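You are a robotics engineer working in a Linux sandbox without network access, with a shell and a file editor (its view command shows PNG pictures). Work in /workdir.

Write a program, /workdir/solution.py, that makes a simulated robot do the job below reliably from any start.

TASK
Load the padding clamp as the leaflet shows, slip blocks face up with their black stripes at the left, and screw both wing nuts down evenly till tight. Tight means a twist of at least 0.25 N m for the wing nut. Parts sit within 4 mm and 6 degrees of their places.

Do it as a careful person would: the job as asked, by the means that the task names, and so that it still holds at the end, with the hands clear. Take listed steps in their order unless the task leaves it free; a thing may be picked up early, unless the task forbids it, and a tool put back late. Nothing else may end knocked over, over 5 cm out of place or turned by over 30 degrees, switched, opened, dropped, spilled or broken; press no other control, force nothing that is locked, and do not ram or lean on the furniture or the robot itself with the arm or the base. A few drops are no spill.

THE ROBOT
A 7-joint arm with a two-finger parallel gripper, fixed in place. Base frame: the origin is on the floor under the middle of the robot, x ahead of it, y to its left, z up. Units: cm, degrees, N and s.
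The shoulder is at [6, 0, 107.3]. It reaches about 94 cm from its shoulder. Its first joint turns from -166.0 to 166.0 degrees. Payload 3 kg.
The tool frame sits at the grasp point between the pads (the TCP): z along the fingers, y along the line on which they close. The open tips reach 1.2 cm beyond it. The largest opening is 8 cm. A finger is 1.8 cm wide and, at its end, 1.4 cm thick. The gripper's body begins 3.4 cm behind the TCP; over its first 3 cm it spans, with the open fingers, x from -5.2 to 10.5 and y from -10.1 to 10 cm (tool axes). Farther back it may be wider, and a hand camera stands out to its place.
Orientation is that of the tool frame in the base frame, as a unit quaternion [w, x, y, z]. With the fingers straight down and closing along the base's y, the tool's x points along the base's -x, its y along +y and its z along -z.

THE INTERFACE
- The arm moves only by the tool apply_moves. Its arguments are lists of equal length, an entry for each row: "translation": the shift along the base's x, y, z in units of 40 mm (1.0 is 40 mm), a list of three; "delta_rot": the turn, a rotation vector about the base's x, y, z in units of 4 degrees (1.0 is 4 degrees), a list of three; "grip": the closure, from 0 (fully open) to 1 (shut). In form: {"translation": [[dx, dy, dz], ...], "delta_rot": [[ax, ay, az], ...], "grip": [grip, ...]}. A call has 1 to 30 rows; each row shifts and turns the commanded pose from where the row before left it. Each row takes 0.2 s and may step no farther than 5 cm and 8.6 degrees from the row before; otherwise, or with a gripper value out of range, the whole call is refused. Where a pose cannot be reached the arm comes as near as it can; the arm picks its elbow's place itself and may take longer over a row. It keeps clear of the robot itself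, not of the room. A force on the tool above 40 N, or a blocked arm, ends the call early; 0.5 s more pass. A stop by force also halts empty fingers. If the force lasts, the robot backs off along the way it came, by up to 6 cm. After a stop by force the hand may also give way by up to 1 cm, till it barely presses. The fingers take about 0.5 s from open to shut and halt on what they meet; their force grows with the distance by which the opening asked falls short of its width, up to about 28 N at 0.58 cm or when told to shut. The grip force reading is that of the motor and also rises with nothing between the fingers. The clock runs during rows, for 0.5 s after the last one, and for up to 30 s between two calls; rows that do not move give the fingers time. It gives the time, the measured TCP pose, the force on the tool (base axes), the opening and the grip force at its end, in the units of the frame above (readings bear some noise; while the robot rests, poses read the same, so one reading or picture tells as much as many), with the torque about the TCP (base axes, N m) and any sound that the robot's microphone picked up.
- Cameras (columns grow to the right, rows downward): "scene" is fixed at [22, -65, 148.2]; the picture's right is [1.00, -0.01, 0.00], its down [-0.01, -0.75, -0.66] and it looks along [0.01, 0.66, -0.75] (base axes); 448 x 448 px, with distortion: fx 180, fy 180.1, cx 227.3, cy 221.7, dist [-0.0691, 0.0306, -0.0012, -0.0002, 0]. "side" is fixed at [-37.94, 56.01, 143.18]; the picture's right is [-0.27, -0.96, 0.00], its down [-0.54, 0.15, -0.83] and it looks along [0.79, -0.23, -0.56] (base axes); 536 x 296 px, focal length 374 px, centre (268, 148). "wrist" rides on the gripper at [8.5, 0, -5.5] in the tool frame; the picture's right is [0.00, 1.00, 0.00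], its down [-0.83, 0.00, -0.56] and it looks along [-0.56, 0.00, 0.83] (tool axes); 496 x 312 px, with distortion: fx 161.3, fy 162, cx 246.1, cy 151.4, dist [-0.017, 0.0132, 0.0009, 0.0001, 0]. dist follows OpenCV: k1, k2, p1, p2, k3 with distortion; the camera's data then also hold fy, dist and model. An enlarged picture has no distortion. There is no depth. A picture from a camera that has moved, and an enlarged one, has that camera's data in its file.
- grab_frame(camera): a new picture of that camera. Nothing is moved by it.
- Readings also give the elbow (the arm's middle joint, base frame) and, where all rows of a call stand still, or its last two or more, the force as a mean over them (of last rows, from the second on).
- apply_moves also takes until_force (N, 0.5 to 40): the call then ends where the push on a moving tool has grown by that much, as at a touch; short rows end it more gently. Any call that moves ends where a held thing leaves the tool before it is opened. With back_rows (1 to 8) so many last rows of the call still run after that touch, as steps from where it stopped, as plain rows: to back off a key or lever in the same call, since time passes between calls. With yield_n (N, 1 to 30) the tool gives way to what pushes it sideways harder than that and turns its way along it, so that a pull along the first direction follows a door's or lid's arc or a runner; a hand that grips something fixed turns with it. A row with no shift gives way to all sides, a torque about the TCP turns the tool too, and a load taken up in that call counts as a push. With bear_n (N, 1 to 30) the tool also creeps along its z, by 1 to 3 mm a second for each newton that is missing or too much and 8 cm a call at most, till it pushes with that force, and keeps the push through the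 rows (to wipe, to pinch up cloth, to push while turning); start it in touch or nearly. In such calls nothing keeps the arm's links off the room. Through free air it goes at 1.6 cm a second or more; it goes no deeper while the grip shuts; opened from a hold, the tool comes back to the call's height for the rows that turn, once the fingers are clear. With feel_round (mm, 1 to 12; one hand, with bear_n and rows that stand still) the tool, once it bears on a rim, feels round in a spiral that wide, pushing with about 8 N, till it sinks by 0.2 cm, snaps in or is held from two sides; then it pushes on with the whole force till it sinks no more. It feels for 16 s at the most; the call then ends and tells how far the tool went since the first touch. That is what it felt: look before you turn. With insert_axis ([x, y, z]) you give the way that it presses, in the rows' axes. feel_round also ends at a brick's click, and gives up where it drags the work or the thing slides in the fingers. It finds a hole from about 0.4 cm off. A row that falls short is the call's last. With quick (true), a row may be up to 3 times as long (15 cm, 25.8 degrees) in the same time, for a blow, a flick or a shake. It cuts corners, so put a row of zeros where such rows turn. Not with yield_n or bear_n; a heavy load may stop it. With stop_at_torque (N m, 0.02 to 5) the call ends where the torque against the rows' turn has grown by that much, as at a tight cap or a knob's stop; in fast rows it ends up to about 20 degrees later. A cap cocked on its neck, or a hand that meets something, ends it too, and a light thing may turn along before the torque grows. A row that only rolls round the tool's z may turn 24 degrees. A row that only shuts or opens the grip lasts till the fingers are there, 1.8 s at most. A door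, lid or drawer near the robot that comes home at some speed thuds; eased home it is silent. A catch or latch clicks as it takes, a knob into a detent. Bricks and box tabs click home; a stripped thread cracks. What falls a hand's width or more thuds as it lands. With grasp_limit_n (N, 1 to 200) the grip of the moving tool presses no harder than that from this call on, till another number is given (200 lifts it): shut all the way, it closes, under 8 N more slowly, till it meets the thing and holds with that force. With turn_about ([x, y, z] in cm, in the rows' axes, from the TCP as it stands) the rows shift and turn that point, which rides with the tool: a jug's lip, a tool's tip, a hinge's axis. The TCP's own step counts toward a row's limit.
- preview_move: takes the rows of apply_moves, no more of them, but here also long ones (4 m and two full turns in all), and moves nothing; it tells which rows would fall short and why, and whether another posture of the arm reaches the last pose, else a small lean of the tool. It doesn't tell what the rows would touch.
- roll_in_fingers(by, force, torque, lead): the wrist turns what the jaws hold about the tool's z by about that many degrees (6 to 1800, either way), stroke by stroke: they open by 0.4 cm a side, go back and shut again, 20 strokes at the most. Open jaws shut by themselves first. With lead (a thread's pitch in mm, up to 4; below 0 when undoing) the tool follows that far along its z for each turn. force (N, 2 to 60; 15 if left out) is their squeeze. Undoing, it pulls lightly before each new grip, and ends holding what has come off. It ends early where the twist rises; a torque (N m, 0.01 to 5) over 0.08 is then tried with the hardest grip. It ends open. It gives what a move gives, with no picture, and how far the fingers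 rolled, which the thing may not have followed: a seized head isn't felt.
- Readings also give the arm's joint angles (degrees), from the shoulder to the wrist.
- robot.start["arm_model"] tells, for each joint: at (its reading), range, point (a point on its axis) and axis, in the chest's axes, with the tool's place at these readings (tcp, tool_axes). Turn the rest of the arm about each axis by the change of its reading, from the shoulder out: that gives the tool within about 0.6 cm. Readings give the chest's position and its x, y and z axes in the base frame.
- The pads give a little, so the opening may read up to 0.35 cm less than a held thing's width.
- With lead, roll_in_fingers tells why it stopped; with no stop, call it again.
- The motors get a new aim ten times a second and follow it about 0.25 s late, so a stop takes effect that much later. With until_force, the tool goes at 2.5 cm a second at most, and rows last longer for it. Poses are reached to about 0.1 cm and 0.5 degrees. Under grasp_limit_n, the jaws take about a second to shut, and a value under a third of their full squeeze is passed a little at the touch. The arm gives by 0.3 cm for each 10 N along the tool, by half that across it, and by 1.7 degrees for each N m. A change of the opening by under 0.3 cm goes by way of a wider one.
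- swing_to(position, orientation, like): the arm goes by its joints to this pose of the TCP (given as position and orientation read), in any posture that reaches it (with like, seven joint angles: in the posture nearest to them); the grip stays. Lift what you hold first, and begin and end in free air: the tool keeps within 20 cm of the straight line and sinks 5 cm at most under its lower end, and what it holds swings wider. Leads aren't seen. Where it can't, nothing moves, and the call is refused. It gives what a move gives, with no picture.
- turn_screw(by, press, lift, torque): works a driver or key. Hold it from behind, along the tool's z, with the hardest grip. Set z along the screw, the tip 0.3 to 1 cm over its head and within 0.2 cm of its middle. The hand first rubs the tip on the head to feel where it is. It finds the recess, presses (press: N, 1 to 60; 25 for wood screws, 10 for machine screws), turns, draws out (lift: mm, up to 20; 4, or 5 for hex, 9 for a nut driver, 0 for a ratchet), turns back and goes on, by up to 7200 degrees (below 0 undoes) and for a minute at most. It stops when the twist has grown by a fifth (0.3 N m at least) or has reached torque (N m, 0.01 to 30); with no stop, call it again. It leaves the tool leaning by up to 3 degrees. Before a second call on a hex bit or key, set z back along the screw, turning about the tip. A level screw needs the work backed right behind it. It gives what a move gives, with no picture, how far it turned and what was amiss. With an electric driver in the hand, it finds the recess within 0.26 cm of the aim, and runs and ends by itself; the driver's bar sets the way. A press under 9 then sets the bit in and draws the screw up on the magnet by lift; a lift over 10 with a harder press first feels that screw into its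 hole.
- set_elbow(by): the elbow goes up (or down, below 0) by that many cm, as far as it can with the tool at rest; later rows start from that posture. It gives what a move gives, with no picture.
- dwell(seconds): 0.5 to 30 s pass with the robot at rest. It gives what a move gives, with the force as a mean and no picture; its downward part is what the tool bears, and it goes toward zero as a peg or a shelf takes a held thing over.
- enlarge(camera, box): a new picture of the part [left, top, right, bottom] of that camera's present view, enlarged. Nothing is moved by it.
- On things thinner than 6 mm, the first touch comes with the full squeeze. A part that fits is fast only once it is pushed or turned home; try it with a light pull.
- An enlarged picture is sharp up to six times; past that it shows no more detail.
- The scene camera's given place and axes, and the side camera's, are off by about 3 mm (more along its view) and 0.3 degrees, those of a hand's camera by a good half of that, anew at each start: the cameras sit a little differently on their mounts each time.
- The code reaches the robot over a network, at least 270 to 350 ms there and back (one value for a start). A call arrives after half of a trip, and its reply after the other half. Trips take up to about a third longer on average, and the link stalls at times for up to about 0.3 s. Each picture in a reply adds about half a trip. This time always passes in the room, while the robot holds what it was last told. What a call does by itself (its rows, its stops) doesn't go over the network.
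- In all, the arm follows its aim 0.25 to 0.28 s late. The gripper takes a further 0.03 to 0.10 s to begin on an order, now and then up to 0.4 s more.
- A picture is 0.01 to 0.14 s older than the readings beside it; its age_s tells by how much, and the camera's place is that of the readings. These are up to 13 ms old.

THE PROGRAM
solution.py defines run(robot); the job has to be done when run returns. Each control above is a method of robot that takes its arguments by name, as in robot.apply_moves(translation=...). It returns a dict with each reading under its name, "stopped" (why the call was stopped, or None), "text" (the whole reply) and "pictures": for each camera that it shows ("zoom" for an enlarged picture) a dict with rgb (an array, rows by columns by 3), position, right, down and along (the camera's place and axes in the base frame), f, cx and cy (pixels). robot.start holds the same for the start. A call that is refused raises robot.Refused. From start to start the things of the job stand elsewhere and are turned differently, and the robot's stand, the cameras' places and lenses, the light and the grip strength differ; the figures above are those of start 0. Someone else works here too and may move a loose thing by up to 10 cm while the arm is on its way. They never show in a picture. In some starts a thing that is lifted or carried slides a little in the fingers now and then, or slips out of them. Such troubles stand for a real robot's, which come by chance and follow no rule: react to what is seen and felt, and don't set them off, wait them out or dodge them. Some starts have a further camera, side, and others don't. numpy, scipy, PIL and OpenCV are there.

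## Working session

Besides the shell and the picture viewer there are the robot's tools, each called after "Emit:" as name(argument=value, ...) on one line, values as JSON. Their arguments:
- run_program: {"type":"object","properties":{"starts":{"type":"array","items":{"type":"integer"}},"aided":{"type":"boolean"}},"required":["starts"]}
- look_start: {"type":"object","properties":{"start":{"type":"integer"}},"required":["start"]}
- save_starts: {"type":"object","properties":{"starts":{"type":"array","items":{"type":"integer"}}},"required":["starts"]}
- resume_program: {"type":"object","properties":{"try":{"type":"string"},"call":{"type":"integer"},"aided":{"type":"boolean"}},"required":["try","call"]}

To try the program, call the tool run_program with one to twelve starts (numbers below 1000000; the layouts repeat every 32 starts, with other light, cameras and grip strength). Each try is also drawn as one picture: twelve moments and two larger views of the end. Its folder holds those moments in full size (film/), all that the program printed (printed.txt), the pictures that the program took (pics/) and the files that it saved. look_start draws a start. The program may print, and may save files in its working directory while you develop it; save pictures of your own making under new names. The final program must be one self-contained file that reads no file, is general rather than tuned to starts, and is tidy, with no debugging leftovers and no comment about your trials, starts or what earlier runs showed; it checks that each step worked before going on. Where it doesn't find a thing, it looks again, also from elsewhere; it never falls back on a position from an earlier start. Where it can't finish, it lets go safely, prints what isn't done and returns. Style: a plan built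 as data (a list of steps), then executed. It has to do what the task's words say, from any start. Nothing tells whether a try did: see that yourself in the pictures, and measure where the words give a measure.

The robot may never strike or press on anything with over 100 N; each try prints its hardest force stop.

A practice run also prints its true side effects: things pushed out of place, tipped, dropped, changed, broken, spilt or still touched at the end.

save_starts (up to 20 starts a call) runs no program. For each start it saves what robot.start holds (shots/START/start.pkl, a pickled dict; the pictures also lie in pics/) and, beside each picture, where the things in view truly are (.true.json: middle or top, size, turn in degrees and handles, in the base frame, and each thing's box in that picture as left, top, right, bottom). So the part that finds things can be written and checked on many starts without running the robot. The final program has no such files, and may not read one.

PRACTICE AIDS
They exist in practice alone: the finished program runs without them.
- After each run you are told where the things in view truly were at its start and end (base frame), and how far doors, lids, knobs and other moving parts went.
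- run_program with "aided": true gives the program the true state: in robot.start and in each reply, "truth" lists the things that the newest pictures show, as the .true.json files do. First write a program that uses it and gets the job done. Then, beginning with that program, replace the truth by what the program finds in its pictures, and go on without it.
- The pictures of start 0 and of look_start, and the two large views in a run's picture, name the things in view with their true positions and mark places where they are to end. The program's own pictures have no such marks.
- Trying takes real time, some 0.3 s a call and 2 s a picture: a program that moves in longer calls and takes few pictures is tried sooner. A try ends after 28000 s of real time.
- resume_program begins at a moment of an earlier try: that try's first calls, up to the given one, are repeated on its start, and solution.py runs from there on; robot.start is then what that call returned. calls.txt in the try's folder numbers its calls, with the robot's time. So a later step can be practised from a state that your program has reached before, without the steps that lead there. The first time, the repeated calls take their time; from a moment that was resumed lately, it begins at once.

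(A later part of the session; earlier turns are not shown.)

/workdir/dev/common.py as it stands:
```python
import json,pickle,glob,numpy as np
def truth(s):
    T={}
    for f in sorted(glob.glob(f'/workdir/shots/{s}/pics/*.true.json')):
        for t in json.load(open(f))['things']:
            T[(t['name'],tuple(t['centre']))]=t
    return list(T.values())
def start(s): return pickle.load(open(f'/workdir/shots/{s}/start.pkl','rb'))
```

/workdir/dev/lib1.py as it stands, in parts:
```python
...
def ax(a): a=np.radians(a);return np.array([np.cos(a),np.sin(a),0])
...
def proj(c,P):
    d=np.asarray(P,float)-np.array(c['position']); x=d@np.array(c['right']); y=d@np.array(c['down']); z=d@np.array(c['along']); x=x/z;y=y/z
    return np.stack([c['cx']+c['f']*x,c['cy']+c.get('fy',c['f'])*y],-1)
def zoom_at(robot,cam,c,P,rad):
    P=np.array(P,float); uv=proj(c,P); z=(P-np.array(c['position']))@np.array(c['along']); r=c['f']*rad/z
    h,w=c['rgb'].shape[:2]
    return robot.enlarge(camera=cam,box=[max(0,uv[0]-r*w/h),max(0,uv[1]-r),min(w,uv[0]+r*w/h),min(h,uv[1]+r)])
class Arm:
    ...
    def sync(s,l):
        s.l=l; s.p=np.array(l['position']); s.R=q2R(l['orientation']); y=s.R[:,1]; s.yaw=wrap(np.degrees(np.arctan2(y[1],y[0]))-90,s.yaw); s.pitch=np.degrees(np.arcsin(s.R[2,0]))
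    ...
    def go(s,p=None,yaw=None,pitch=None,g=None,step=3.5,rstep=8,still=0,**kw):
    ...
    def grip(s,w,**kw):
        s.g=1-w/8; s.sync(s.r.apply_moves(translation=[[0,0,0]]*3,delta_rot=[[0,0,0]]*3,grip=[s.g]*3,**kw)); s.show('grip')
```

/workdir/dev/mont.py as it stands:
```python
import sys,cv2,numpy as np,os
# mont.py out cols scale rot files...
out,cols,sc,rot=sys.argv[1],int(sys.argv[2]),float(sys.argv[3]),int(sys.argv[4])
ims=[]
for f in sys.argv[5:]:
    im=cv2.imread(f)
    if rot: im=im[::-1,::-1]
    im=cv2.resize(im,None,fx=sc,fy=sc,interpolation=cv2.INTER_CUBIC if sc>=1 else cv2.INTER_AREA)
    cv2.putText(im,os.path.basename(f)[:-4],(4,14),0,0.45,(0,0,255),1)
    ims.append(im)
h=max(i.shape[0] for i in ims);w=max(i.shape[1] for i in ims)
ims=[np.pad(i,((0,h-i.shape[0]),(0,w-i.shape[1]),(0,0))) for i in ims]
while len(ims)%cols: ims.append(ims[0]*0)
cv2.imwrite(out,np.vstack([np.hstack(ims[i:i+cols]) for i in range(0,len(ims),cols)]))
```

Emit:
resume_program(try="runs/010_start0", call=125, aided=true)

```text
start 0: the program ran to its end; ended at 486 s after 129 calls; force stops 0; side effects: none; picture: runs/013_start0/film.png
truly, at the start (base frame, cm): yellow slip block middle [31.4, 52.1, 76.8], turned -50.0 degrees; pink slip block middle [21.8, 50.1, 76.8], turned -47.0 degrees; white slip block middle [63.9, 9.0, 76.8], turned 132.0 degrees; green slip block middle [66.6, 19.8, 76.8], turned -34.0 degrees; plywood pressing board middle [77.2, 23.0, 76.8], turned -52.0 degrees; brown clamp bar middle [37.4, 33.1, 76.7], turned -40.0 degrees; wing nut middle [35.6, 62.6, 77.0], turned 99.0 degrees; wing nut middle [24.3, 70.2, 77.0], turned 168.0 degrees; padding clamp middle [47.5, 37.6, 81.9], turned -45.0 degrees
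truly, at the end (base frame, cm): yellow slip block middle [47.4, 37.6, 78.4], turned -44.0 degrees; pink slip block middle [47.6, 37.6, 80.0], turned -45.0 degrees; white slip block middle [47.6, 37.6, 81.6], turned -45.0 degrees; green slip block middle [47.6, 37.6, 83.2], turned -46.0 degrees; plywood pressing board middle [47.4, 37.7, 84.8], turned -45.0 degrees; brown clamp bar middle [47.6, 37.6, 86.3], turned -45.0 degrees; wing nut middle [40.6, 44.5, 88.3], turned 14.0 degrees; wing nut middle [54.5, 30.7, 88.3], turned 158.0 degrees; padding clamp middle [47.5, 37.6, 81.9], turned -45.0 degrees; leaflet middle [59.4, 49.5, 89.3], turned -45.0 degrees; red wrapped booklet pack middle [70.1, 63.9, 91.3], turned 133.0 degrees; red wrapped booklet pack middle [70.4, 63.9, 94.7], turned 135.0 degrees; red wrapped booklet pack middle [70.3, 63.8, 98.1], turned 135.0 degrees; paste brush middle [87.7, 32.5, 76.8], turned 143.0 degrees; red wrapped booklet pack middle [70.0, 64.1, 87.9], turned 135.0 degrees; red wrapped booklet pack middle [70.0, 64.0, 84.5], turned 132.0 degrees
```

```bash
cd /workdir; sed -e "s/'wing ', //g; s/('brown'[^)]*)//; s/{'mean force.*//; s/ j7.*//; s/, /,/g; s/(\[24.3,70.2,77.0[^)]*)//; s/stopped in row//" runs/013_start0/log.txt | cut -c1-170 | awk '!/^grip.*w 5.[56]/' | awk '!/^go.*w 5.[56]/'
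```

```text
go [43.39,33.29,97.97] y134.8 p0.4 r-0.2  F [0.7,0.5,-0.5] T [0.01,0.02,-0.01] w 7.95 0.1
go [23.41,53.12,97.93] y8.9 p0.0 r-0.2  F [0.2,0.4,0.7] T [0.07,0.01,0.04] w 7.95 0.0
 ([35.6,62.6,77.0],99.0,0) 
grip [35.71,62.57,77.56] y9.1 p-0.0 r0.3  F [0.5,-0.2,0.1] T [0.03,-0.01,-0.01] w 4.11 27.8
 ([35.6,62.5,77.1],99.0,0) 
go [35.54,62.57,97.46] y9.1 p-0.0 r0.3  F [-0.3,-0.5,-0.4] T [-0.04,0.02,0.0] w 4.11 28.0
go [23.39,53.09,98.06] y9.1 p-0.0 r0.3  F [0.2,-0.9,-0.9] T [0.02,0.03,-0.01] w 4.11 27.9
go [40.76,44.52,97.5] y224.9 p-0.0 r0.1  F [-0.7,-0.1,1.0] T [0.01,-0.04,-0.02] w 4.11 27.5
go [40.48,44.56,89.91] y225.5 p-0.2 r0.1  F [0.2,-0.8,-0.1] T [-0.02,0.01,-0.01] w 4.11 28.0
go [40.63,44.52,89.74] y225.5 p-0.1 r-0.0  F [-0.2,0.2,0.4] T [0.01,-0.03,0.03] w 4.11 27.8
 ([40.7,44.6,89.2],-44.0,1) 
go [40.58,44.51,89.41] y225.5 p-0.1 r-0.0  4: the force on the tool changed by as much a F [-0.9,-0.4,0.5] T [0.01,-0.02,-0.01] w 4.11 27.5
 ([40.6,44.6,88.9],-44.0,5) 
go [40.53,44.63,89.29] y134.9 p0.0 r-0.3  F [-4.0,1.4,4.1] T [-0.1,0.05,0.01] w 4.11 28.1
 ([40.6,44.6,88.7],-135.0,0) 
go [40.68,44.64,89.23] y45.0 p-0.3 r0.2  F [1.8,2.7,3.6] T [-0.11,-0.13,0.03] w 4.11 27.6
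 ([40.6,44.6,88.7],136.0,0) 
go [40.65,44.49,89.18] y-45.0 p0.1 r0.2  F [2.9,-0.1,1.5] T [-0.04,-0.01,0.0] w 4.11 27.8
 ([40.6,44.6,88.7],46.0,0) 
go [40.65,44.49,89.18] y-44.9 p0.2 r0.2  3: the force on the tool changed by as much a F [1.1,0.0,-0.7] T [-0.01,-0.01,-0.05] w 4.11 28.0
 ([40.6,44.6,88.7],46.0,0) 
grip [40.58,44.57,89.21] y135.0 p0.0 r-0.3  F [0.8,0.1,-0.7] T [0.0,0.02,0.0] w 4.08 28.0
go [40.61,44.54,89.15] y-45.0 p-0.1 r0.0  F [-0.3,-0.1,3.0] T [0.0,-0.02,0.02] w 4.08 28.0
 ([40.6,44.6,88.6],-134.0,0) 
grip [40.53,44.59,89.01] y135.0 p0.2 r0.2  F [-0.8,-0.1,-0.8] T [0.04,0.01,0.04] w 4.13 28.2
go [40.61,44.5,88.94] y-45.0 p-0.3 r-0.1  F [2.2,-2.5,3.9] T [-0.01,0.02,0.0] w 4.13 27.6
 ([40.6,44.5,88.5],46.0,0) 
grip [40.56,44.54,88.86] y135.1 p-0.1 r0.1  F [0.9,0.2,1.0] T [0.0,0.01,0.01] w 4.14 27.5
go [40.57,44.53,88.8] y-45.3 p-0.1 r0.0  F [-1.1,0.7,2.2] T [-0.03,0.04,0.03] w 4.14 28.4
 ([40.6,44.5,88.5],-135.0,0) 
grip [40.53,44.57,88.74] y135.2 p0.2 r-0.1  F [0.3,0.6,0.5] T [0.0,0.0,-0.02] w 4.12 27.7
go [40.58,44.52,88.67] y-45.3 p0.1 r-0.0  F [2.4,-0.2,3.6] T [-0.05,0.04,0.02] w 4.12 27.4
 ([40.6,44.5,88.4],45.0,0) 
grip [40.57,44.53,88.57] y135.0 p-0.0 r-0.1  F [0.3,0.7,0.2] T [0.01,0.0,0.01] w 4.1 27.9
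go [40.55,44.53,88.51] y-45.2 p-0.1 r0.0  F [0.3,-0.7,3.2] T [-0.02,-0.01,0.01] w 4.1 27.9
 ([40.6,44.5,88.4],-135.0,0) 
grip [40.53,44.53,88.39] y135.1 p0.1 r-0.0  F [-0.6,-1.0,0.4] T [0.03,-0.01,0.01] w 4.11 28.0
go [40.57,44.5,88.32] y-45.2 p-0.2 r0.1  F [0.1,0.5,3.2] T [-0.01,-0.02,0.01] w 4.11 27.7
 ([40.6,44.5,88.3],45.0,0) 
grip [40.52,44.54,88.21] y135.0 p0.2 r-0.2  F [1.0,0.2,0.0] T [-0.04,0.06,-0.03] w 4.12 27.8
go [40.54,44.55,88.2] y104.1 p-0.1 r-0.2  6: the torque grew by the amount asked; the c F [-0.3,0.4,-0.2] T [0.0,0.03,0.03] w 4.12 27.5
 ([40.5,44.5,88.3],14.0,0) 
 ([40.5,44.5,88.3],14.0,0) 
 ([40.5,44.5,88.3],14.0,0) 
grip [24.24,70.16,77.34] y-12.0 p0.0 r0.2  F [-0.2,0.4,0.2] T [-0.02,-0.02,-0.01] w 1.73 28.2
 ([40.5,44.5,88.3],14.0,0) ([24.2,70.2,77.1],168.0,0)
go [24.2,70.16,97.3] y-12.0 p0.1 r0.1  F [0.2,-0.3,-0.1] T [-0.01,0.0,0.02] w 1.73 28.2
go [23.51,53.17,97.96] y-12.1 p0.0 r0.1  F [-0.1,0.0,0.0] T [-0.01,0.01,-0.01] w 1.73 28.4
go [54.47,30.76,97.41] y224.7 p0.2 r0.1  F [-0.4,1.4,-0.7] T [-0.02,0.0,-0.03] w 1.73 28.1
go [54.31,30.77,89.74] y225.0 p0.3 r-0.0  F [-0.5,0.8,0.5] T [-0.01,-0.02,0.03] w 1.73 27.8
go [54.52,30.59,89.52] y225.0 p0.3 r-0.0  F [-0.2,-0.4,-0.6] T [0.0,-0.01,-0.01] w 1.73 28.1
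 ([40.5,44.5,88.3],14.0,0) ([54.5,30.6,89.2],45.0,0)
go [54.43,30.67,89.06] y225.0 p0.3 r-0.0  6: the force on the tool changed by as much a F [-0.4,0.5,-1.1] T [0.01,0.02,-0.04] w 1.73 27.8
 ([40.6,44.5,88.3],14.0,0) ([54.5,30.7,88.7],49.0,0)
go [54.45,30.72,89.03] y135.3 p-0.1 r0.0  F [0.4,1.0,3.6] T [-0.05,0.08,-0.05] w 1.72 28.6
 ([40.6,44.5,88.3],14.0,0) ([54.4,30.7,88.7],-39.0,0)
go [54.42,30.64,88.97] y44.7 p0.1 r0.0  F [-5.0,-0.3,3.6] T [0.01,-0.05,-0.02] w 1.62 28.1
 ([40.6,44.5,88.3],14.0,0) ([54.5,30.7,88.7],-114.0,0)
go [54.41,30.73,88.9] y-45.0 p0.1 r-0.1  F [-3.2,1.5,2.6] T [-0.06,0.06,0.03] w 1.61 27.5
 ([40.6,44.5,88.3],14.0,0) ([54.5,30.7,88.7],157.0,0)
go [54.41,30.73,88.9] y-45.0 p0.0 r-0.3  3: the force on the tool changed by as much a F [0.2,-0.5,0.8] T [-0.02,0.01,-0.01] w 1.61 27.7
 ([40.6,44.5,88.3],14.0,0) ([54.5,30.7,88.7],157.0,0)
grip [54.48,30.64,88.88] y135.1 p-0.2 r0.2  F [0.2,0.6,-0.1] T [0.01,-0.02,-0.04] w 1.6 28.1
go [54.41,30.71,88.79] y-44.9 p-0.1 r-0.2  F [-2.7,1.8,2.1] T [-0.01,0.01,0.01] w 1.6 28.1
 ([40.6,44.5,88.3],14.0,0) ([54.5,30.7,88.6],-23.0,0)
grip [54.49,30.62,88.68] y135.3 p0.3 r0.2  F [0.7,-1.7,0.1] T [0.01,0.0,-0.01] w 1.62 28.3
go [54.39,30.73,88.62] y-45.0 p0.1 r-0.1  F [-3.9,2.3,2.5] T [0.0,-0.01,0.02] w 1.62 28.3
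 ([40.6,44.5,88.3],14.0,0) ([54.5,30.7,88.5],157.0,0)
grip [54.47,30.65,88.54] y135.4 p-0.1 r-0.2  F [-2.1,2.6,0.5] T [-0.02,0.03,0.0] w 1.64 28.4
go [54.43,30.7,88.47] y-44.8 p0.1 r-0.0  F [-2.8,0.6,2.9] T [-0.02,-0.04,0.0] w 1.64 27.7
 ([40.6,44.5,88.3],14.0,0) ([54.5,30.7,88.5],-22.0,0)
grip [54.52,30.61,88.44] y135.3 p0.1 r0.2  F [0.4,0.4,0.1] T [0.0,0.01,-0.01] w 1.63 28.4
go [54.42,30.74,88.38] y-45.0 p0.1 r-0.0  F [-2.7,0.4,2.8] T [-0.01,0.0,0.02] w 1.63 27.7
 ([40.6,44.5,88.3],14.0,0) ([54.5,30.7,88.4],157.0,0)
grip [54.51,30.64,88.35] y135.0 p-0.0 r0.5  F [-0.8,-1.0,0.5] T [0.05,-0.03,0.0] w 1.62 28.1
go [54.41,30.72,88.27] y-44.9 p0.1 r-0.1  F [-3.2,1.0,2.7] T [0.01,0.03,0.03] w 1.62 27.9
 ([40.6,44.5,88.3],14.0,0) ([54.5,30.7,88.3],-22.0,0)
grip [54.5,30.64,88.24] y135.3 p0.0 r-0.3  F [-1.5,-2.0,-0.2] T [-0.02,-0.01,0.02] w 1.63 27.8
go [54.43,30.7,88.19] y-44.8 p-0.1 r0.0  F [-3.0,-0.3,2.1] T [-0.07,0.07,0.03] w 1.63 27.8
 ([40.6,44.5,88.3],14.0,0) ([54.5,30.7,88.3],158.0,0)
grip [54.54,30.64,88.13] y135.2 p-0.1 r0.0  F [-1.0,0.0,-0.2] T [-0.03,0.01,0.01] w 2.76 27.5
go [54.47,30.66,88.06] y134.3 p-0.1 r0.0  2: the torque grew by the amount asked; the c F [-0.4,-0.3,-1.3] T [-0.01,-0.02,0.17] w 2.76 27.4
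 ([40.6,44.5,88.3],14.0,0) ([54.5,30.7,88.3],158.0,0)
 ([40.6,44.5,88.3],14.0,0) ([54.5,30.7,88.3],158.0,0)
```

```bash
cd /workdir; cat dev/lib1.py > solution.py; cat >> solution.py <<'E'
def run(robot):
    a=Arm(robot); a.show=lambda t:None
    def nuts():
        r=robot.enlarge(camera='wrist',box=[166,130,326,250]); return [(t['centre'][2],t['yaw'],t['tilt']) for t in r['truth'] if t['name'] in('wing nut','brown clamp bar')]
    cy=-45; C=np.array([47.5,37.6,76]); u=ax(cy);v=ax(cy+90)
    st={-1:[104,11.26],1:[68,11.26]}
    def P(*x): print(*x,file=open('log.txt','a'))
    def take(side):
        y,z=st[side]; H=C+side*9.8*u+(z+1.65)*Z; y=(y-65)%180+65
        if np.linalg.norm(a.p-H)>2: a.go(a.p*[1,1,0]+92*Z); a.go(H+3*Z,y,0)
        a.go(H,y,0); a.grip(0); return H
    for side in (1,-1):
        for k in range(8):
            H=take(side); y=a.yaw
            l=a.go(a.p-.0625*Z,yaw=y-180,pitch=0,rstep=8,stop_at_torque=.1); st[side]=[a.yaw,st[side][1]-.125*(y-a.yaw)/360]
            P(side,round(y-a.yaw),a.p,(l['stopped'] or '')[:200],l['wrist_force'],l['ft_torque'],l['gripper_width'],nuts()); a.grip(5.6)
            if l['stopped']: break
    for side,lim in ((-1,.45),(1,.45),(-1,3)):
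        take(side); y=a.yaw
        for k in range(22):
            l=robot.apply_moves(translation=[[0,0,0]]*5,delta_rot=[[0,0,-1]]*2+[[0,0,0]]*3,grip=[1]*5); a.sync(l)
            P(side,round(y-a.yaw,1),l['ft_torque'][2],l['gripper_width'],l.get('sound',''),[k for k in l if 'hear' in k or 'sound' in k],nuts() if k%3==0 else '')
            if l['ft_torque'][2]>lim or l['gripper_width']<3.5: break
        st[side][0]=a.yaw; a.grip(5.6)
E
```

```text
(no output)
```

Emit:
resume_program(try="runs/013_start0", call=127, aided=true)

```text
start 0: the program ran to its end; ended at 298 s after 48 calls; force stops 0; side effects: none; picture: runs/014_start0/film.png
truly, at the start (base frame, cm): yellow slip block middle [31.4, 52.1, 76.8], turned -50.0 degrees; pink slip block middle [21.8, 50.1, 76.8], turned -47.0 degrees; white slip block middle [63.9, 9.0, 76.8], turned 132.0 degrees; green slip block middle [66.6, 19.8, 76.8], turned -34.0 degrees; plywood pressing board middle [77.2, 23.0, 76.8], turned -52.0 degrees; brown clamp bar middle [37.4, 33.1, 76.7], turned -40.0 degrees; wing nut middle [35.6, 62.6, 77.0], turned 99.0 degrees; wing nut middle [24.3, 70.2, 77.0], turned 168.0 degrees; padding clamp middle [47.5, 37.6, 81.9], turned -45.0 degrees
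truly, at the end (base frame, cm): yellow slip block middle [47.4, 37.7, 78.4], turned -44.0 degrees; pink slip block middle [47.6, 37.6, 80.0], turned -45.0 degrees; white slip block middle [47.6, 37.6, 81.6], turned -45.0 degrees; green slip block middle [47.6, 37.6, 83.2], turned -46.0 degrees; plywood pressing board middle [47.4, 37.7, 84.8], turned -45.0 degrees; brown clamp bar middle [47.5, 37.6, 86.3], turned -45.0 degrees; wing nut middle [35.6, 62.6, 77.0], turned 99.0 degrees; wing nut middle [24.3, 70.2, 77.0], turned 168.0 degrees; padding clamp middle [47.5, 37.6, 81.9], turned -45.0 degrees; leaflet middle [59.4, 49.5, 89.3], turned -45.0 degrees; red wrapped booklet pack middle [70.0, 64.1, 87.9], turned 135.0 degrees; red wrapped booklet pack middle [70.1, 63.9, 91.3], turned 133.0 degrees; red wrapped booklet pack middle [70.0, 64.0, 84.5], turned 132.0 degrees; red wrapped booklet pack middle [70.4, 63.9, 94.7], turned 135.0 degrees; red wrapped booklet pack middle [70.3, 64.0, 81.1], turned 132.0 degrees; red wrapped booklet pack middle [70.3, 63.8, 98.1], turned 135.0 degrees
```

```bash
cd /workdir; sed 's/, /,/g' runs/014_start0/log.txt
```

```text
1 180 [54.41 30.62 88.89]  [-4.2,-0.8,1.0] [-0.02,-0.01,-0.02] 0.71 [(86.3,-45.0,0),(77.0,99.0,0),(77.0,168.0,0)]
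1 180 [54.43 30.7  88.93]  [-4.1,0.0,0.8] [-0.03,0.03,0.0] 0.72 [(86.3,-45.0,0),(77.0,99.0,0),(77.0,168.0,0)]
1 180 [54.45 30.68 88.88]  [-1.1,0.7,0.4] [-0.02,0.01,-0.03] 0.71 [(86.3,-45.0,0),(77.0,99.0,0),(77.0,168.0,0)]
1 13 [54.44 30.67 88.61] stopped in row 4: the torque grew by the amount asked; the commanded pose is now the measured one [-0.8,1.9,0.1] [0.04,-0.05,0.08] 0.75 [(86.3,-45.0,0),(77.0,99.0,0),(77.0,168.0,0)]
-1 91 [40.65 44.49 89.08] stopped in row 13: the held thing left the tool; the commanded pose is now the measured one [0.2,-0.2,-0.2] [0.03,-0.01,0.0] 0.0 [(86.3,-45.0,0),(77.0,99.0,0),(77.0,168.0,0)]
-1 7.9 -0.06 0.71  [] [(86.3,-45.0,0),(77.0,99.0,0),(77.0,168.0,0)]
1 8.1 -0.05 0.73  [] [(86.3,-45.0,0),(77.0,99.0,0),(77.0,168.0,0)]
-1 7.7 0.0 0.71  [] [(86.3,-45.0,0),(77.0,99.0,0),(77.0,168.0,0)]
```

Emit:
resume_program(try="runs/013_start0", call=252, aided=true)

```text
start 0: the program ran to its end; ended at 754 s after 123 calls; force stops 0; side effects: none; picture: runs/015_start0/film.png
truly, at the start (base frame, cm): yellow slip block middle [31.4, 52.1, 76.8], turned -50.0 degrees; pink slip block middle [21.8, 50.1, 76.8], turned -47.0 degrees; white slip block middle [63.9, 9.0, 76.8], turned 132.0 degrees; green slip block middle [66.6, 19.8, 76.8], turned -34.0 degrees; plywood pressing board middle [77.2, 23.0, 76.8], turned -52.0 degrees; brown clamp bar middle [37.4, 33.1, 76.7], turned -40.0 degrees; wing nut middle [35.6, 62.6, 77.0], turned 99.0 degrees; wing nut middle [24.3, 70.2, 77.0], turned 168.0 degrees; padding clamp middle [47.5, 37.6, 81.9], turned -45.0 degrees
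truly, at the end (base frame, cm): yellow slip block middle [47.4, 37.6, 78.4], turned -44.0 degrees; pink slip block middle [47.6, 37.6, 80.0], turned -45.0 degrees; white slip block middle [47.7, 37.6, 81.5], turned -45.0 degrees; green slip block middle [47.6, 37.6, 83.1], turned -45.0 degrees; plywood pressing board middle [47.6, 37.8, 84.7], turned -45.0 degrees; brown clamp bar middle [47.7, 37.6, 86.2], turned -45.0 degrees; wing nut middle [40.6, 44.5, 88.0], turned -145.0 degrees; wing nut middle [54.5, 30.7, 88.0], turned -12.0 degrees; padding clamp middle [47.5, 37.6, 81.9], turned -45.0 degrees; leaflet middle [59.4, 49.5, 89.3], turned -45.0 degrees; red wrapped booklet pack middle [70.0, 64.1, 87.9], turned 135.0 degrees; red wrapped booklet pack middle [70.1, 63.9, 91.3], turned 133.0 degrees; red wrapped booklet pack middle [70.0, 64.0, 84.5], turned 132.0 degrees; red wrapped booklet pack middle [70.4, 63.9, 94.7], turned 135.0 degrees; red wrapped booklet pack middle [70.3, 64.0, 81.1], turned 132.0 degrees; red wrapped booklet pack middle [70.3, 63.8, 98.1], turned 135.0 degrees
```

```bash
cd /workdir; sed 's/, /,/g; s/the torque grew.*measured one//' runs/015_start0/log.txt
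```

```text
1 180 [54.44 30.66 88.9 ]  [0.8,3.4,-0.4] [0.15,0.28,-0.05] 4.13 [(86.3,-45.0,0),(88.3,14.0,0),(88.2,-22.0,0)]
1 180 [54.45 30.67 88.9 ]  [0.6,-0.5,-0.7] [-0.01,0.04,-0.03] 4.11 [(86.3,-45.0,0),(88.3,14.0,0),(88.2,158.0,0)]
1 180 [54.44 30.66 88.63]  [0.6,0.9,-2.5] [0.0,-0.01,-0.04] 4.11 [(86.3,-45.0,0),(88.3,14.0,0),(88.1,-22.0,0)]
1 180 [54.43 30.67 88.62]  [-0.4,0.2,0.7] [0.07,0.0,-0.05] 4.1 [(86.3,-45.0,0),(88.3,14.0,0),(88.0,158.0,0)]
1 180 [54.42 30.63 88.63]  [0.3,-1.0,-3.0] [0.0,0.06,-0.02] 4.14 [(86.4,-45.0,1),(88.3,14.0,0),(88.0,-22.0,0)]
1 37 [54.44 30.64 88.71] stopped in row 6:  [1.4,0.4,0.3] [-0.01,0.03,0.01] 4.09 [(86.4,-45.0,1),(88.3,14.0,0),(88.0,-59.0,0)]
-1 180 [40.56 44.46 88.89]  [0.0,-3.6,0.1] [0.02,0.03,0.04] 4.13 [(86.3,-45.0,1),(88.2,-166.0,0),(88.0,-55.0,0)]
-1 180 [40.58 44.36 88.89]  [-0.9,-6.7,0.0] [0.04,-0.03,-0.02] 4.12 [(86.3,-45.0,1),(88.2,14.0,0),(88.0,-38.0,0)]
-1 180 [40.69 44.35 88.9 ]  [-2.2,-13.1,1.4] [-0.04,0.1,0.05] 4.13 [(86.3,-45.0,1),(88.1,-165.0,0),(88.0,-38.0,0)]
-1 76 [40.96 44.76 88.74] stopped in row 11:  [-0.4,0.0,-0.5] [0.03,0.0,-0.04] 4.1 [(86.3,-45.0,0),(88.1,118.0,0),(88.0,-38.0,0)]
-1 7.7 -0.01 4.12  [] [(86.3,-45.0,0),(88.1,110.0,0),(88.0,-38.0,0)]
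-1 15.5 -0.06 4.12  [] 
-1 23.8 -0.04 4.12  [] 
-1 31.8 -0.06 4.12  [] [(86.3,-45.0,0),(88.1,86.0,0),(88.0,-38.0,0)]
-1 39.6 0.0 4.12  [] 
-1 47.9 -0.04 4.12  [] 
-1 55.9 -0.02 4.12  [] [(86.3,-45.0,0),(88.1,62.0,0),(88.0,-38.0,0)]
-1 63.8 0.01 4.12  [] 
-1 71.8 0.01 4.12  [] 
-1 79.6 0.0 4.12  [] [(86.3,-45.0,0),(88.0,38.0,0),(88.0,-38.0,0)]
-1 87.7 0.0 4.12  [] 
-1 95.8 0.01 4.12  [] 
-1 104.1 -0.04 4.12  [] [(86.3,-45.0,0),(88.0,14.0,0),(88.0,-38.0,0)]
-1 111.8 -0.02 4.12  [] 
-1 120.0 0.01 4.12  [] 
-1 127.7 0.06 4.12  [] [(86.3,-45.0,0),(88.0,-10.0,0),(88.0,-38.0,0)]
-1 135.8 0.02 4.12  [] 
-1 143.5 0.07 4.12  [] 
-1 151.6 0.04 4.12  [] [(86.2,-45.0,0),(88.0,-34.0,0),(88.0,-38.0,0)]
-1 159.7 0.06 4.12  [] 
-1 167.9 0.04 4.12  [] 
-1 175.7 0.08 4.12  [] [(86.2,-45.0,0),(88.0,-58.0,0),(88.0,-38.0,0)]
1 8.0 -0.1 1.7  [] [(86.2,-45.0,0),(88.0,-58.0,0),(88.0,-12.0,0)]
-1 8.3 0.03 4.11  [] [(86.2,-45.0,0),(88.0,-66.0,0),(88.0,-12.0,0)]
-1 15.9 0.05 4.11  [] 
-1 23.9 0.09 4.11  [] 
-1 32.2 0.01 4.11  [] [(86.2,-45.0,0),(88.0,-90.0,0),(88.0,-12.0,0)]
-1 40.0 0.01 4.11  [] 
-1 47.8 0.11 4.11  [] 
-1 56.2 0.07 4.11  [] [(86.2,-45.0,0),(88.0,-113.0,0),(88.0,-12.0,0)]
-1 64.1 0.09 4.11  [] 
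-1 72.1 0.12 4.11  [] 
-1 79.8 0.07 4.11  [] [(86.2,-45.0,0),(88.0,-137.0,0),(88.0,-12.0,0)]
-1 88.0 0.04 4.11  [] 
-1 96.0 0.11 4.11  [] 
-1 103.9 0.03 4.11  [] [(86.2,-45.0,0),(88.0,-161.0,0),(88.0,-12.0,0)]
-1 111.9 0.13 4.11  [] 
-1 119.7 0.23 4.12  [] 
-1 128.1 -0.03 4.05  [] [(86.2,-45.0,0),(88.0,-172.0,0),(88.0,-12.0,0)]
-1 136.4 -0.14 3.93  [] 
-1 144.3 -0.1 1.65  [] 
```

```bash
cd /workdir; cat dev/lib1.py > solution.py; cat >> solution.py <<'E'
def run(robot):
    a=Arm(robot); a.show=lambda t:None
    def nuts():
        r=robot.enlarge(camera='wrist',box=[186,150,306,240]); return [(t['centre'][2],t['yaw']) for t in r['truth'] if t['name'] in('wing nut','brown clamp bar')]
    cy=-45; C=np.array([47.5,37.6,76]); u=ax(cy);v=ax(cy+90)
    st={-1:[215,10.95],1:[168,10.95]}
    def P(*x): print(*x,file=open('log.txt','a'))
    def take(side):
        y,z=st[side]; H=C+side*9.8*u+(z+1.55)*Z; y=(y-55)%180+55
        if np.linalg.norm(a.p-H)>2: a.go(a.p*[1,1,0]+92*Z); a.go(H+3*Z,y,0)
        a.go(H,y,0); a.go(H+.2*Z); a.go(H); a.grip(1.9); P(a.p,a.l['gripper_width'],a.l['finger_force']); return H
    for side,lim in ((-1,.35),(1,.45),(-1,.6),(1,1.5)):
        take(side); y=a.yaw
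        for k in range(22):
            l=robot.apply_moves(translation=[[0,0,0]]*4,delta_rot=[[0,0,-1]]*2+[[0,0,0]]*2,grip=[a.g]*4); a.sync(l)
            T=[l['ft_torque'][2]]+[robot.dwell(seconds=.5)['ft_torque'][2] for _ in range(3)]
            P(side,round(y-a.yaw),T,l['mean force'],l['gripper_width'],l['finger_force'],[(k,l[k]) for k in l if 'hear' in k or 'sound' in k] or '',nuts() if k%3==0 else '')
            if np.mean(T)>lim: break
        st[side][0]=a.yaw+25; a.go(yaw=a.yaw+15,pitch=0); a.grip(5.6); P(nuts())
E
```

```text
(no output)
```

Emit:
resume_program(try="runs/015_start0", call=375, aided=true)

```text
start 0: the program ran to its end; ended at 1075 s after 235 calls; force stops 0; side effects: none; picture: runs/016_start0/film.png
truly, at the start (base frame, cm): yellow slip block middle [31.4, 52.1, 76.8], turned -50.0 degrees; pink slip block middle [21.8, 50.1, 76.8], turned -47.0 degrees; white slip block middle [63.9, 9.0, 76.8], turned 132.0 degrees; green slip block middle [66.6, 19.8, 76.8], turned -34.0 degrees; plywood pressing board middle [77.2, 23.0, 76.8], turned -52.0 degrees; brown clamp bar middle [37.4, 33.1, 76.7], turned -40.0 degrees; wing nut middle [35.6, 62.6, 77.0], turned 99.0 degrees; wing nut middle [24.3, 70.2, 77.0], turned 168.0 degrees; padding clamp middle [47.5, 37.6, 81.9], turned -45.0 degrees
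truly, at the end (base frame, cm): yellow slip block middle [47.4, 37.6, 78.3], turned -45.0 degrees; pink slip block middle [47.6, 37.6, 79.9], turned -45.0 degrees; white slip block middle [47.7, 37.6, 81.5], turned -45.0 degrees; green slip block middle [47.6, 37.6, 83.1], turned -45.0 degrees; plywood pressing board middle [47.6, 37.7, 84.7], turned -45.0 degrees; brown clamp bar middle [47.7, 37.6, 86.2], turned -45.0 degrees; wing nut middle [40.6, 44.6, 88.0], turned -172.0 degrees; wing nut middle [54.4, 30.7, 87.9], turned 164.0 degrees; padding clamp middle [47.5, 37.6, 81.9], turned -45.0 degrees; leaflet middle [59.4, 49.5, 89.3], turned -45.0 degrees; paste brush middle [87.7, 32.5, 76.8], turned 143.0 degrees; glue bottle middle [86.3, 48.1, 84.7], turned 155.0 degrees; red wrapped booklet pack middle [70.1, 63.9, 91.3], turned 133.0 degrees; red wrapped booklet pack middle [70.0, 64.1, 87.9], turned 135.0 degrees; red wrapped booklet pack middle [70.0, 64.0, 84.5], turned 132.0 degrees; red wrapped booklet pack middle [70.4, 63.9, 94.7], turned 135.0 degrees
```

```bash
cd /workdir; sed 's/, /,/g; s/the torque grew.*measured one//' runs/016_start0/log.txt; F=($(ls runs/016_start0/pics/*zoom.png)); python3 dev/mont.py dev/m1.png 3 1 1 ${F[0]} ${F[3]} ${F[-1]}
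```

```text
[40.57 44.49 88.55] 1.94 0.2
-1 8 [0.01,0.01,-0.01,0.0] [-0.11,0.07,0.07] 1.96 0.1  [(86.2,-45.0),(88.0,-145.0),(88.0,-12.0)]
-1 16 [-0.01,0.0,0.0,0.01] [-0.31,-0.05,0.3] 1.96 0.1  
-1 24 [-0.02,0.01,0.02,0.0] [0.01,0.17,0.31] 1.96 0.0  
-1 32 [0.01,-0.01,0.02,-0.05] [0.4,-0.07,0.18] 1.96 0.2  [(86.2,-45.0),(88.0,-145.0),(88.0,-12.0)]
-1 40 [0.01,0.01,-0.01,0.01] [-0.59,0.05,0.02] 1.95 0.1  
-1 48 [0.14,0.11,0.13,0.08] [0.36,-0.53,0.18] 2.03 5.5  
-1 55 [0.12,0.15,0.09,0.11] [-0.54,0.22,-0.08] 1.99 4.8  [(86.2,-45.0),(88.0,-160.0),(88.0,-12.0)]
-1 63 [0.2,0.17,0.11,0.13] [0.63,-0.45,0.15] 1.98 4.7  
-1 71 [0.48,0.45,0.47,0.45] [-0.17,-0.08,0.26] 2.17 11.5  
[(86.2,-45.0),(88.0,-172.0),(88.0,-12.0)]
[54.4  30.7  88.59] 1.87 0.1
1 8 [0.03,-0.03,-0.02,0.01] [-0.27,0.18,0.09] 1.87 0.0  [(86.2,-45.0),(88.0,-172.0),(88.0,-12.0)]
1 16 [-0.03,0.02,0.0,-0.01] [0.25,-0.28,0.17] 1.87 0.1  
1 24 [-0.02,0.01,0.02,0.04] [-0.18,0.06,-0.02] 1.87 0.0  
1 32 [0.0,0.03,-0.02,-0.04] [0.43,0.41,-0.03] 1.92 0.5  [(86.2,-45.0),(88.0,-172.0),(88.0,-12.0)]
1 40 [0.11,0.09,0.07,0.06] [-0.2,1.45,-0.07] 2.01 3.1  
1 47 [0.18,0.14,0.12,0.15] [0.23,4.28,-0.07] 2.03 4.7  
1 56 [0.17,0.2,0.12,0.15] [-0.2,4.15,-0.01] 2.09 4.6  [(86.2,-45.0),(88.0,-172.0),(88.0,-27.0)]
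1 64 [0.23,0.27,0.17,0.16] [0.66,4.33,-0.25] 2.05 7.9  
1 72 [0.25,0.18,0.19,0.18] [-0.34,4.52,-0.16] 2.02 6.8  
1 79 [0.23,0.15,0.17,0.17] [3.27,3.7,-0.21] 2.02 6.9  [(86.2,-45.0),(88.0,-172.0),(88.0,-51.0)]
1 87 [0.28,0.18,0.19,0.14] [1.69,2.92,0.16] 2.01 6.3  
1 95 [0.28,0.23,0.2,0.2] [2.85,2.32,-0.17] 2.04 7.7  
1 103 [0.32,0.25,0.22,0.16] [2.46,3.04,-0.09] 2.03 6.8  [(86.2,-45.0),(88.0,-172.0),(88.0,-75.0)]
1 111 [0.29,0.27,0.26,0.18] [2.25,1.88,0.03] 2.07 8.2  
1 119 [0.36,0.29,0.22,0.27] [3.96,2.22,-0.04] 2.05 7.8  
1 127 [0.35,0.28,0.22,0.23] [2.5,2.31,-0.04] 2.09 8.6  [(86.2,-45.0),(88.0,-172.0),(88.0,-98.0)]
1 135 [0.42,0.33,0.3,0.26] [3.32,1.6,0.18] 2.07 8.7  
1 143 [0.43,0.3,0.27,0.31] [0.91,0.91,-0.03] 2.13 10.3  
1 151 [0.43,0.39,0.3,0.3] [0.06,-3.04,0.51] 2.16 9.8  [(86.2,-45.0),(88.0,-172.0),(87.9,-121.0)]
1 159 [0.49,0.42,0.36,0.32] [0.5,-0.52,0.39] 2.14 10.1  
1 167 [0.53,0.42,0.38,0.3] [3.9,0.34,0.05] 2.16 10.7  
1 175 [0.57,0.43,0.4,0.34] [0.3,-0.65,0.19] 2.15 10.6  [(86.2,-45.0),(88.0,-172.0),(87.9,-144.0)]
[(86.2,-45.0),(88.0,-172.0),(87.9,-144.0)]
[40.58 44.52 88.54] 1.88 0.0
-1 8 [-0.02,0.03,-0.03,0.02] [-0.18,0.15,0.37] 1.88 0.1  [(86.2,-45.0),(88.0,-172.0),(87.9,-144.0)]
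-1 16 [-0.03,0.0,0.0,-0.01] [0.13,-0.01,-0.01] 1.88 0.2  
-1 24 [0.26,0.25,0.28,0.3] [-0.13,0.31,0.22] 2.11 8.8  
-1 29 [1.36,1.27,1.26,1.27] [0.81,-1.13,0.27] 2.41 21.4  [(86.2,-45.0),(88.0,-172.0),(87.9,-144.0)]
[(86.2,-45.0),(88.0,-172.0),(87.9,-144.0)]
[54.39 30.73 88.48] 1.87 0.1
1 8 [0.01,0.03,0.01,0.01] [0.11,-0.28,-0.2] 1.87 0.0  [(86.2,-45.0),(88.0,-172.0),(87.9,-144.0)]
1 16 [0.01,0.01,0.05,0.0] [0.73,-1.2,-0.48] 1.88 0.1  
1 23 [0.24,0.23,0.19,0.23] [2.77,-0.69,-0.11] 2.07 7.3  
1 31 [0.55,0.47,0.43,0.45] [3.5,-3.4,0.58] 2.18 14.6  [(86.2,-45.0),(88.0,-172.0),(87.9,-150.0)]
1 38 [0.63,0.5,0.44,0.44] [0.88,-1.51,0.45] 2.16 14.2  
1 47 [0.68,0.5,0.44,0.47] [0.35,-0.29,0.38] 2.17 13.9  
1 54 [0.71,0.55,0.51,0.45] [0.16,-0.65,0.43] 2.19 14.6  [(86.2,-45.0),(88.0,-172.0),(87.9,-174.0)]
1 63 [0.7,0.55,0.54,0.5] [-0.02,0.17,0.24] 2.23 15.0  
1 70 [0.8,0.56,0.53,0.54] [0.79,-0.87,0.38] 2.23 15.6  
1 78 [0.82,0.61,0.54,0.61] [0.24,0.33,0.35] 2.24 15.7  [(86.2,-45.0),(88.0,-172.0),(87.9,164.0)]
1 85 [1.86,1.62,1.45,1.53] [-2.19,-1.84,0.95] 2.62 28.4  
[(86.2,-45.0),(88.0,-172.0),(87.9,164.0)]
```

View /workdir/dev/m1.png

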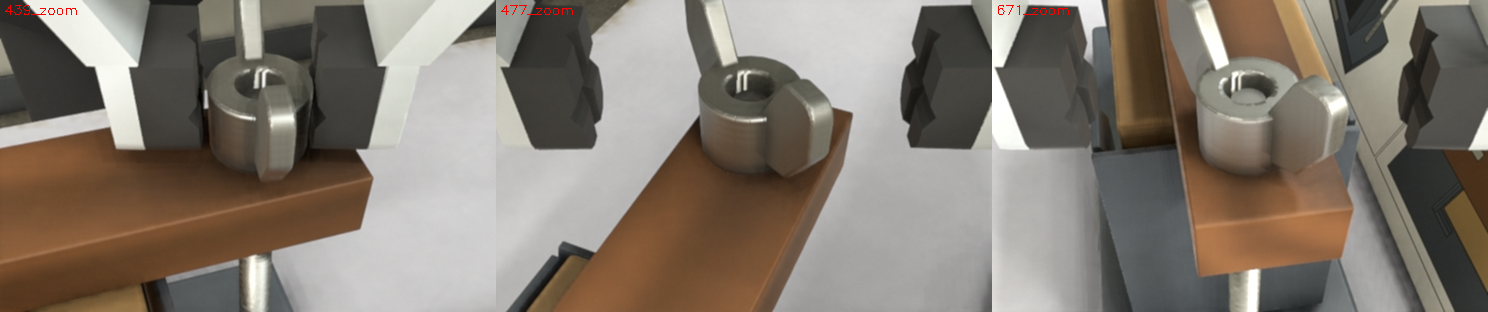

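```bash
cd /workdir; cat dev/lib1.py > solution.py; cat >> solution.py <<'E'
def run(robot):
    a=Arm(robot); a.show=lambda t:None; sc=robot.start['pictures']['scene']
    print(robot.preview_move(translation=[[1,0,0],[1,0,0]],delta_rot=[[0,0,0]]*2,grip=[0,0])['text'])
    r=robot.preview_move(translation=[[1,0,0],[12,0,0]],delta_rot=[[0,0,0]]*2,grip=[0,0]); r.pop('truth'); print(r)
    print(robot.preview_move(translation=[[0,0,0],[0,0,0]],delta_rot=[[0,0,-20]]*2,grip=[0,0])['text'])
    def truth(): return {t['name']:t for t in robot.grab_frame(camera='wrist')['truth']}
    name='yellow slip block';t=truth()[name];P=np.array(t['centre']);P[2]=76;y=t['yaw']+180
    G=P+4.5*ax(y)+1.5*Z
    a.go(G+22*Z,y,0); a.go(G+3*Z); a.go(G,step=.5,until_force=6); a.grip(0); a.go(G+16*Z); a.go(yaw=y,pitch=-60); zoom_at(robot,'scene',sc,a.p,9)
    a.go(yaw=y,pitch=60); zoom_at(robot,'scene',sc,a.p,9)
    a.go(yaw=y,pitch=0); a.grip(8); print(a.l['text'][-200:]); print(truth()[name])
E
cat > dev/chk.py <<'E'
from common import *
from lib0 import proj
import cv2
ims=[];fs=[]
for s in range(32):
    d=start(s);w=d['pictures']['wrist']
    if s<8: print(s,np.round(w['position']-d['position'],2),w['along'],w['right'],w['f'],w['cx'],w['cy'],w['dist'])
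    if s<8: fs.append(cv2.resize(w['rgb'][190:240,140:190],None,fx=3,fy=3,interpolation=0))
    L=[t for t in truth(s) if t['name']=='leaflet']
    if not L: continue
    a=np.radians(L[0]['yaw']);u=np.array([np.cos(a),np.sin(a),0]);v=np.array([-u[1],u[0],0]);O=np.array(L[0]['centre'])*[1,1,0]+[0,0,76]-9.65*v
    X,Y=np.meshgrid(np.linspace(-21,21,150),np.linspace(30,0,108));e=.5*v+[0,0,.866];n=np.cross(u,e)
    c=max((d['pictures'][k] for k in('scene','side')),key=lambda c:c['f']*((c['position']-O)@n)/np.linalg.norm(c['position']-O)**2)
    uv=proj(c,O+X[...,None]*u+Y[...,None]*e).astype('f4');ims.append(cv2.remap(c['rgb'],uv[...,0],uv[...,1],1))
while len(ims)%8: ims.append(ims[0]*0)
cv2.imwrite('m1.png',np.vstack([np.hstack(fs)]+[np.hstack(ims[i:i+8]) for i in range(0,len(ims),8)])[...,::-1])
E
cd dev; python3 chk.py
```

```text
0 [-8.48  0.07  5.47] [ 5.626e-01  1.000e-04 -8.267e-01] [9.e-04 1.e+00 8.e-04] 161.3 246.1 151.4 [-0.017   0.0132  0.0009  0.0001  0.    ]
1 [-8.58  0.06  5.47] [ 0.5636  0.0013 -0.8261] [0.0011 1.     0.0023] 161.3 246.1 151.4 [-0.017   0.0132  0.0009  0.0001  0.    ]
2 [-8.45  0.03  5.5 ] [ 0.5632 -0.0016 -0.8263] [ 1.5e-03  1.0e+00 -9.0e-04] 161.3 246.1 151.4 [-0.017   0.0132  0.0009  0.0001  0.    ]
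3 [-8.6  -0.03  5.49] [ 5.631e-01 -5.000e-04 -8.265e-01] [ 2.e-04  1.e+00 -5.e-04] 161.3 246.1 151.4 [-0.017   0.0132  0.0009  0.0001  0.    ]
4 [-8.46  0.06  5.48] [ 5.623e-01 -3.000e-04 -8.269e-01] [ 2.e-04  1.e+00 -3.e-04] 161.3 246.1 151.4 [-0.017   0.0132  0.0009  0.0001  0.    ]
5 [-8.39  0.03  5.5 ] [ 5.622e-01 -4.000e-04 -8.270e-01] [1.8e-03 1.0e+00 7.0e-04] 161.3 246.1 151.4 [-0.017   0.0132  0.0009  0.0001  0.    ]
6 [-8.45  0.02  5.49] [ 5.612e-01 -7.000e-04 -8.277e-01] [ 6.e-04  1.e+00 -5.e-04] 161.3 246.1 151.4 [-0.017   0.0132  0.0009  0.0001  0.    ]
7 [-8.41 -0.05  5.47] [ 0.561   0.     -0.8277] [-7.e-04  1.e+00 -5.e-04] 161.3 246.1 151.4 [-0.017   0.0132  0.0009  0.0001  0.    ]
```

Emit:
run_program(starts=[1], aided=true)

```text
start 1: the program ran to its end; ended at 26 s after 16 calls; force stops 0; side effects: none; picture: runs/017_start1/film.png
truly, at the start (base frame, cm): yellow slip block middle [28.4, 60.6, 76.8], turned -35.0 degrees; pink slip block middle [24.4, 50.7, 76.8], turned -33.0 degrees; white slip block middle [63.2, 14.3, 76.8], turned -65.0 degrees; green slip block middle [65.6, 25.4, 76.8], turned 138.0 degrees; plywood pressing board middle [80.3, 30.5, 76.8], turned -17.0 degrees; brown clamp bar middle [43.4, 30.9, 76.7], turned 145.0 degrees; wing nut middle [32.4, 68.1, 77.0], turned 46.0 degrees; wing nut middle [32.0, 75.9, 77.0], turned 60.0 degrees; padding clamp middle [47.5, 44.7, 81.9], turned -45.0 degrees; leaflet middle [59.4, 56.6, 89.3], turned -45.0 degrees
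truly, at the end (base frame, cm): yellow slip block middle [28.5, 60.7, 76.8], turned -35.0 degrees; pink slip block middle [24.4, 50.7, 76.8], turned -33.0 degrees; white slip block middle [63.2, 14.3, 76.8], turned -65.0 degrees; green slip block middle [65.6, 25.4, 76.8], turned 138.0 degrees; plywood pressing board middle [80.3, 30.5, 76.8], turned -17.0 degrees; brown clamp bar middle [43.4, 30.9, 76.7], turned 145.0 degrees; wing nut middle [32.4, 68.1, 77.0], turned 46.0 degrees; wing nut middle [32.0, 75.9, 77.0], turned 60.0 degrees; padding clamp middle [47.5, 44.7, 81.9], turned -45.0 degrees; leaflet middle [59.4, 56.6, 89.3], turned -45.0 degrees; brown tape roll middle [33.1, 96.3, 78.1], turned 135.0 degrees; square white offcut middle [30.8, 96.9, 76.0], its own corners [[39.7, 96.1, 76.0], [31.8, 105.8, 76.0], [21.9, 97.8, 76.0], [29.7, 88.1, 76.0]], 100% lying open; white booklet parcel middle [52.1, 92.8, 97.7], turned 131.0 degrees; white booklet parcel middle [52.0, 94.8, 79.2], turned 133.0 degrees; white booklet parcel middle [53.5, 96.2, 85.6], turned 137.0 degrees; white booklet parcel middle [55.2, 96.4, 92.0], turned 131.0 degrees
every row is in reach
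{'stopped': None, 'text': 'would fall short: row 2 (row 2: the arm is stretched; short by 13.5 cm and 0.0 degrees; no clear posture reaches the last pose from here)', 'would fall short': 'row 2 (row 2: the arm is stretched; short by 13.5 cm and 0.0 degrees; no clear posture reaches the last pose from here)', 'pictures': {}}
would fall short: row 2 (row 2: joint 2, 7 at its end (1 is at the shoulder); short by 0.1 cm and 12.0 degrees; another posture of the arm reaches the last pose)
ow: [16.45, 19.69, 130.86]
joints allow a turn about the tool's z of: [200.0, -160.0]
chest position: [-0.01, -0.01, 107.29]
chest axes: [[1.0, 0.0, 0.0], [0.0, 1.0, 0.0], [0.0, 0.0, 1.0]]
heard: thud
{'name': 'yellow slip block', 'centre': [28.5, 60.7, 76.8], 'size': [14.0, 5.4, 1.6], 'yaw': -35.0, 'tilt': 0, 'foot_top_z': [76.0, 77.6]}
```

```bash
cd /workdir; python3 - <<'E'
import cv2,glob,numpy as np
a=cv2.imread('dev/m1.png');h=a.shape[0]
b=np.vstack([cv2.resize(cv2.imread(f),(h//2,h//2)) for f in sorted(glob.glob('runs/017_start1/pics/*zoom.png'))])
cv2.imwrite('dev/m1.png',np.hstack([a[:b.shape[0]],b]))
E
```

```text
(no output)
```

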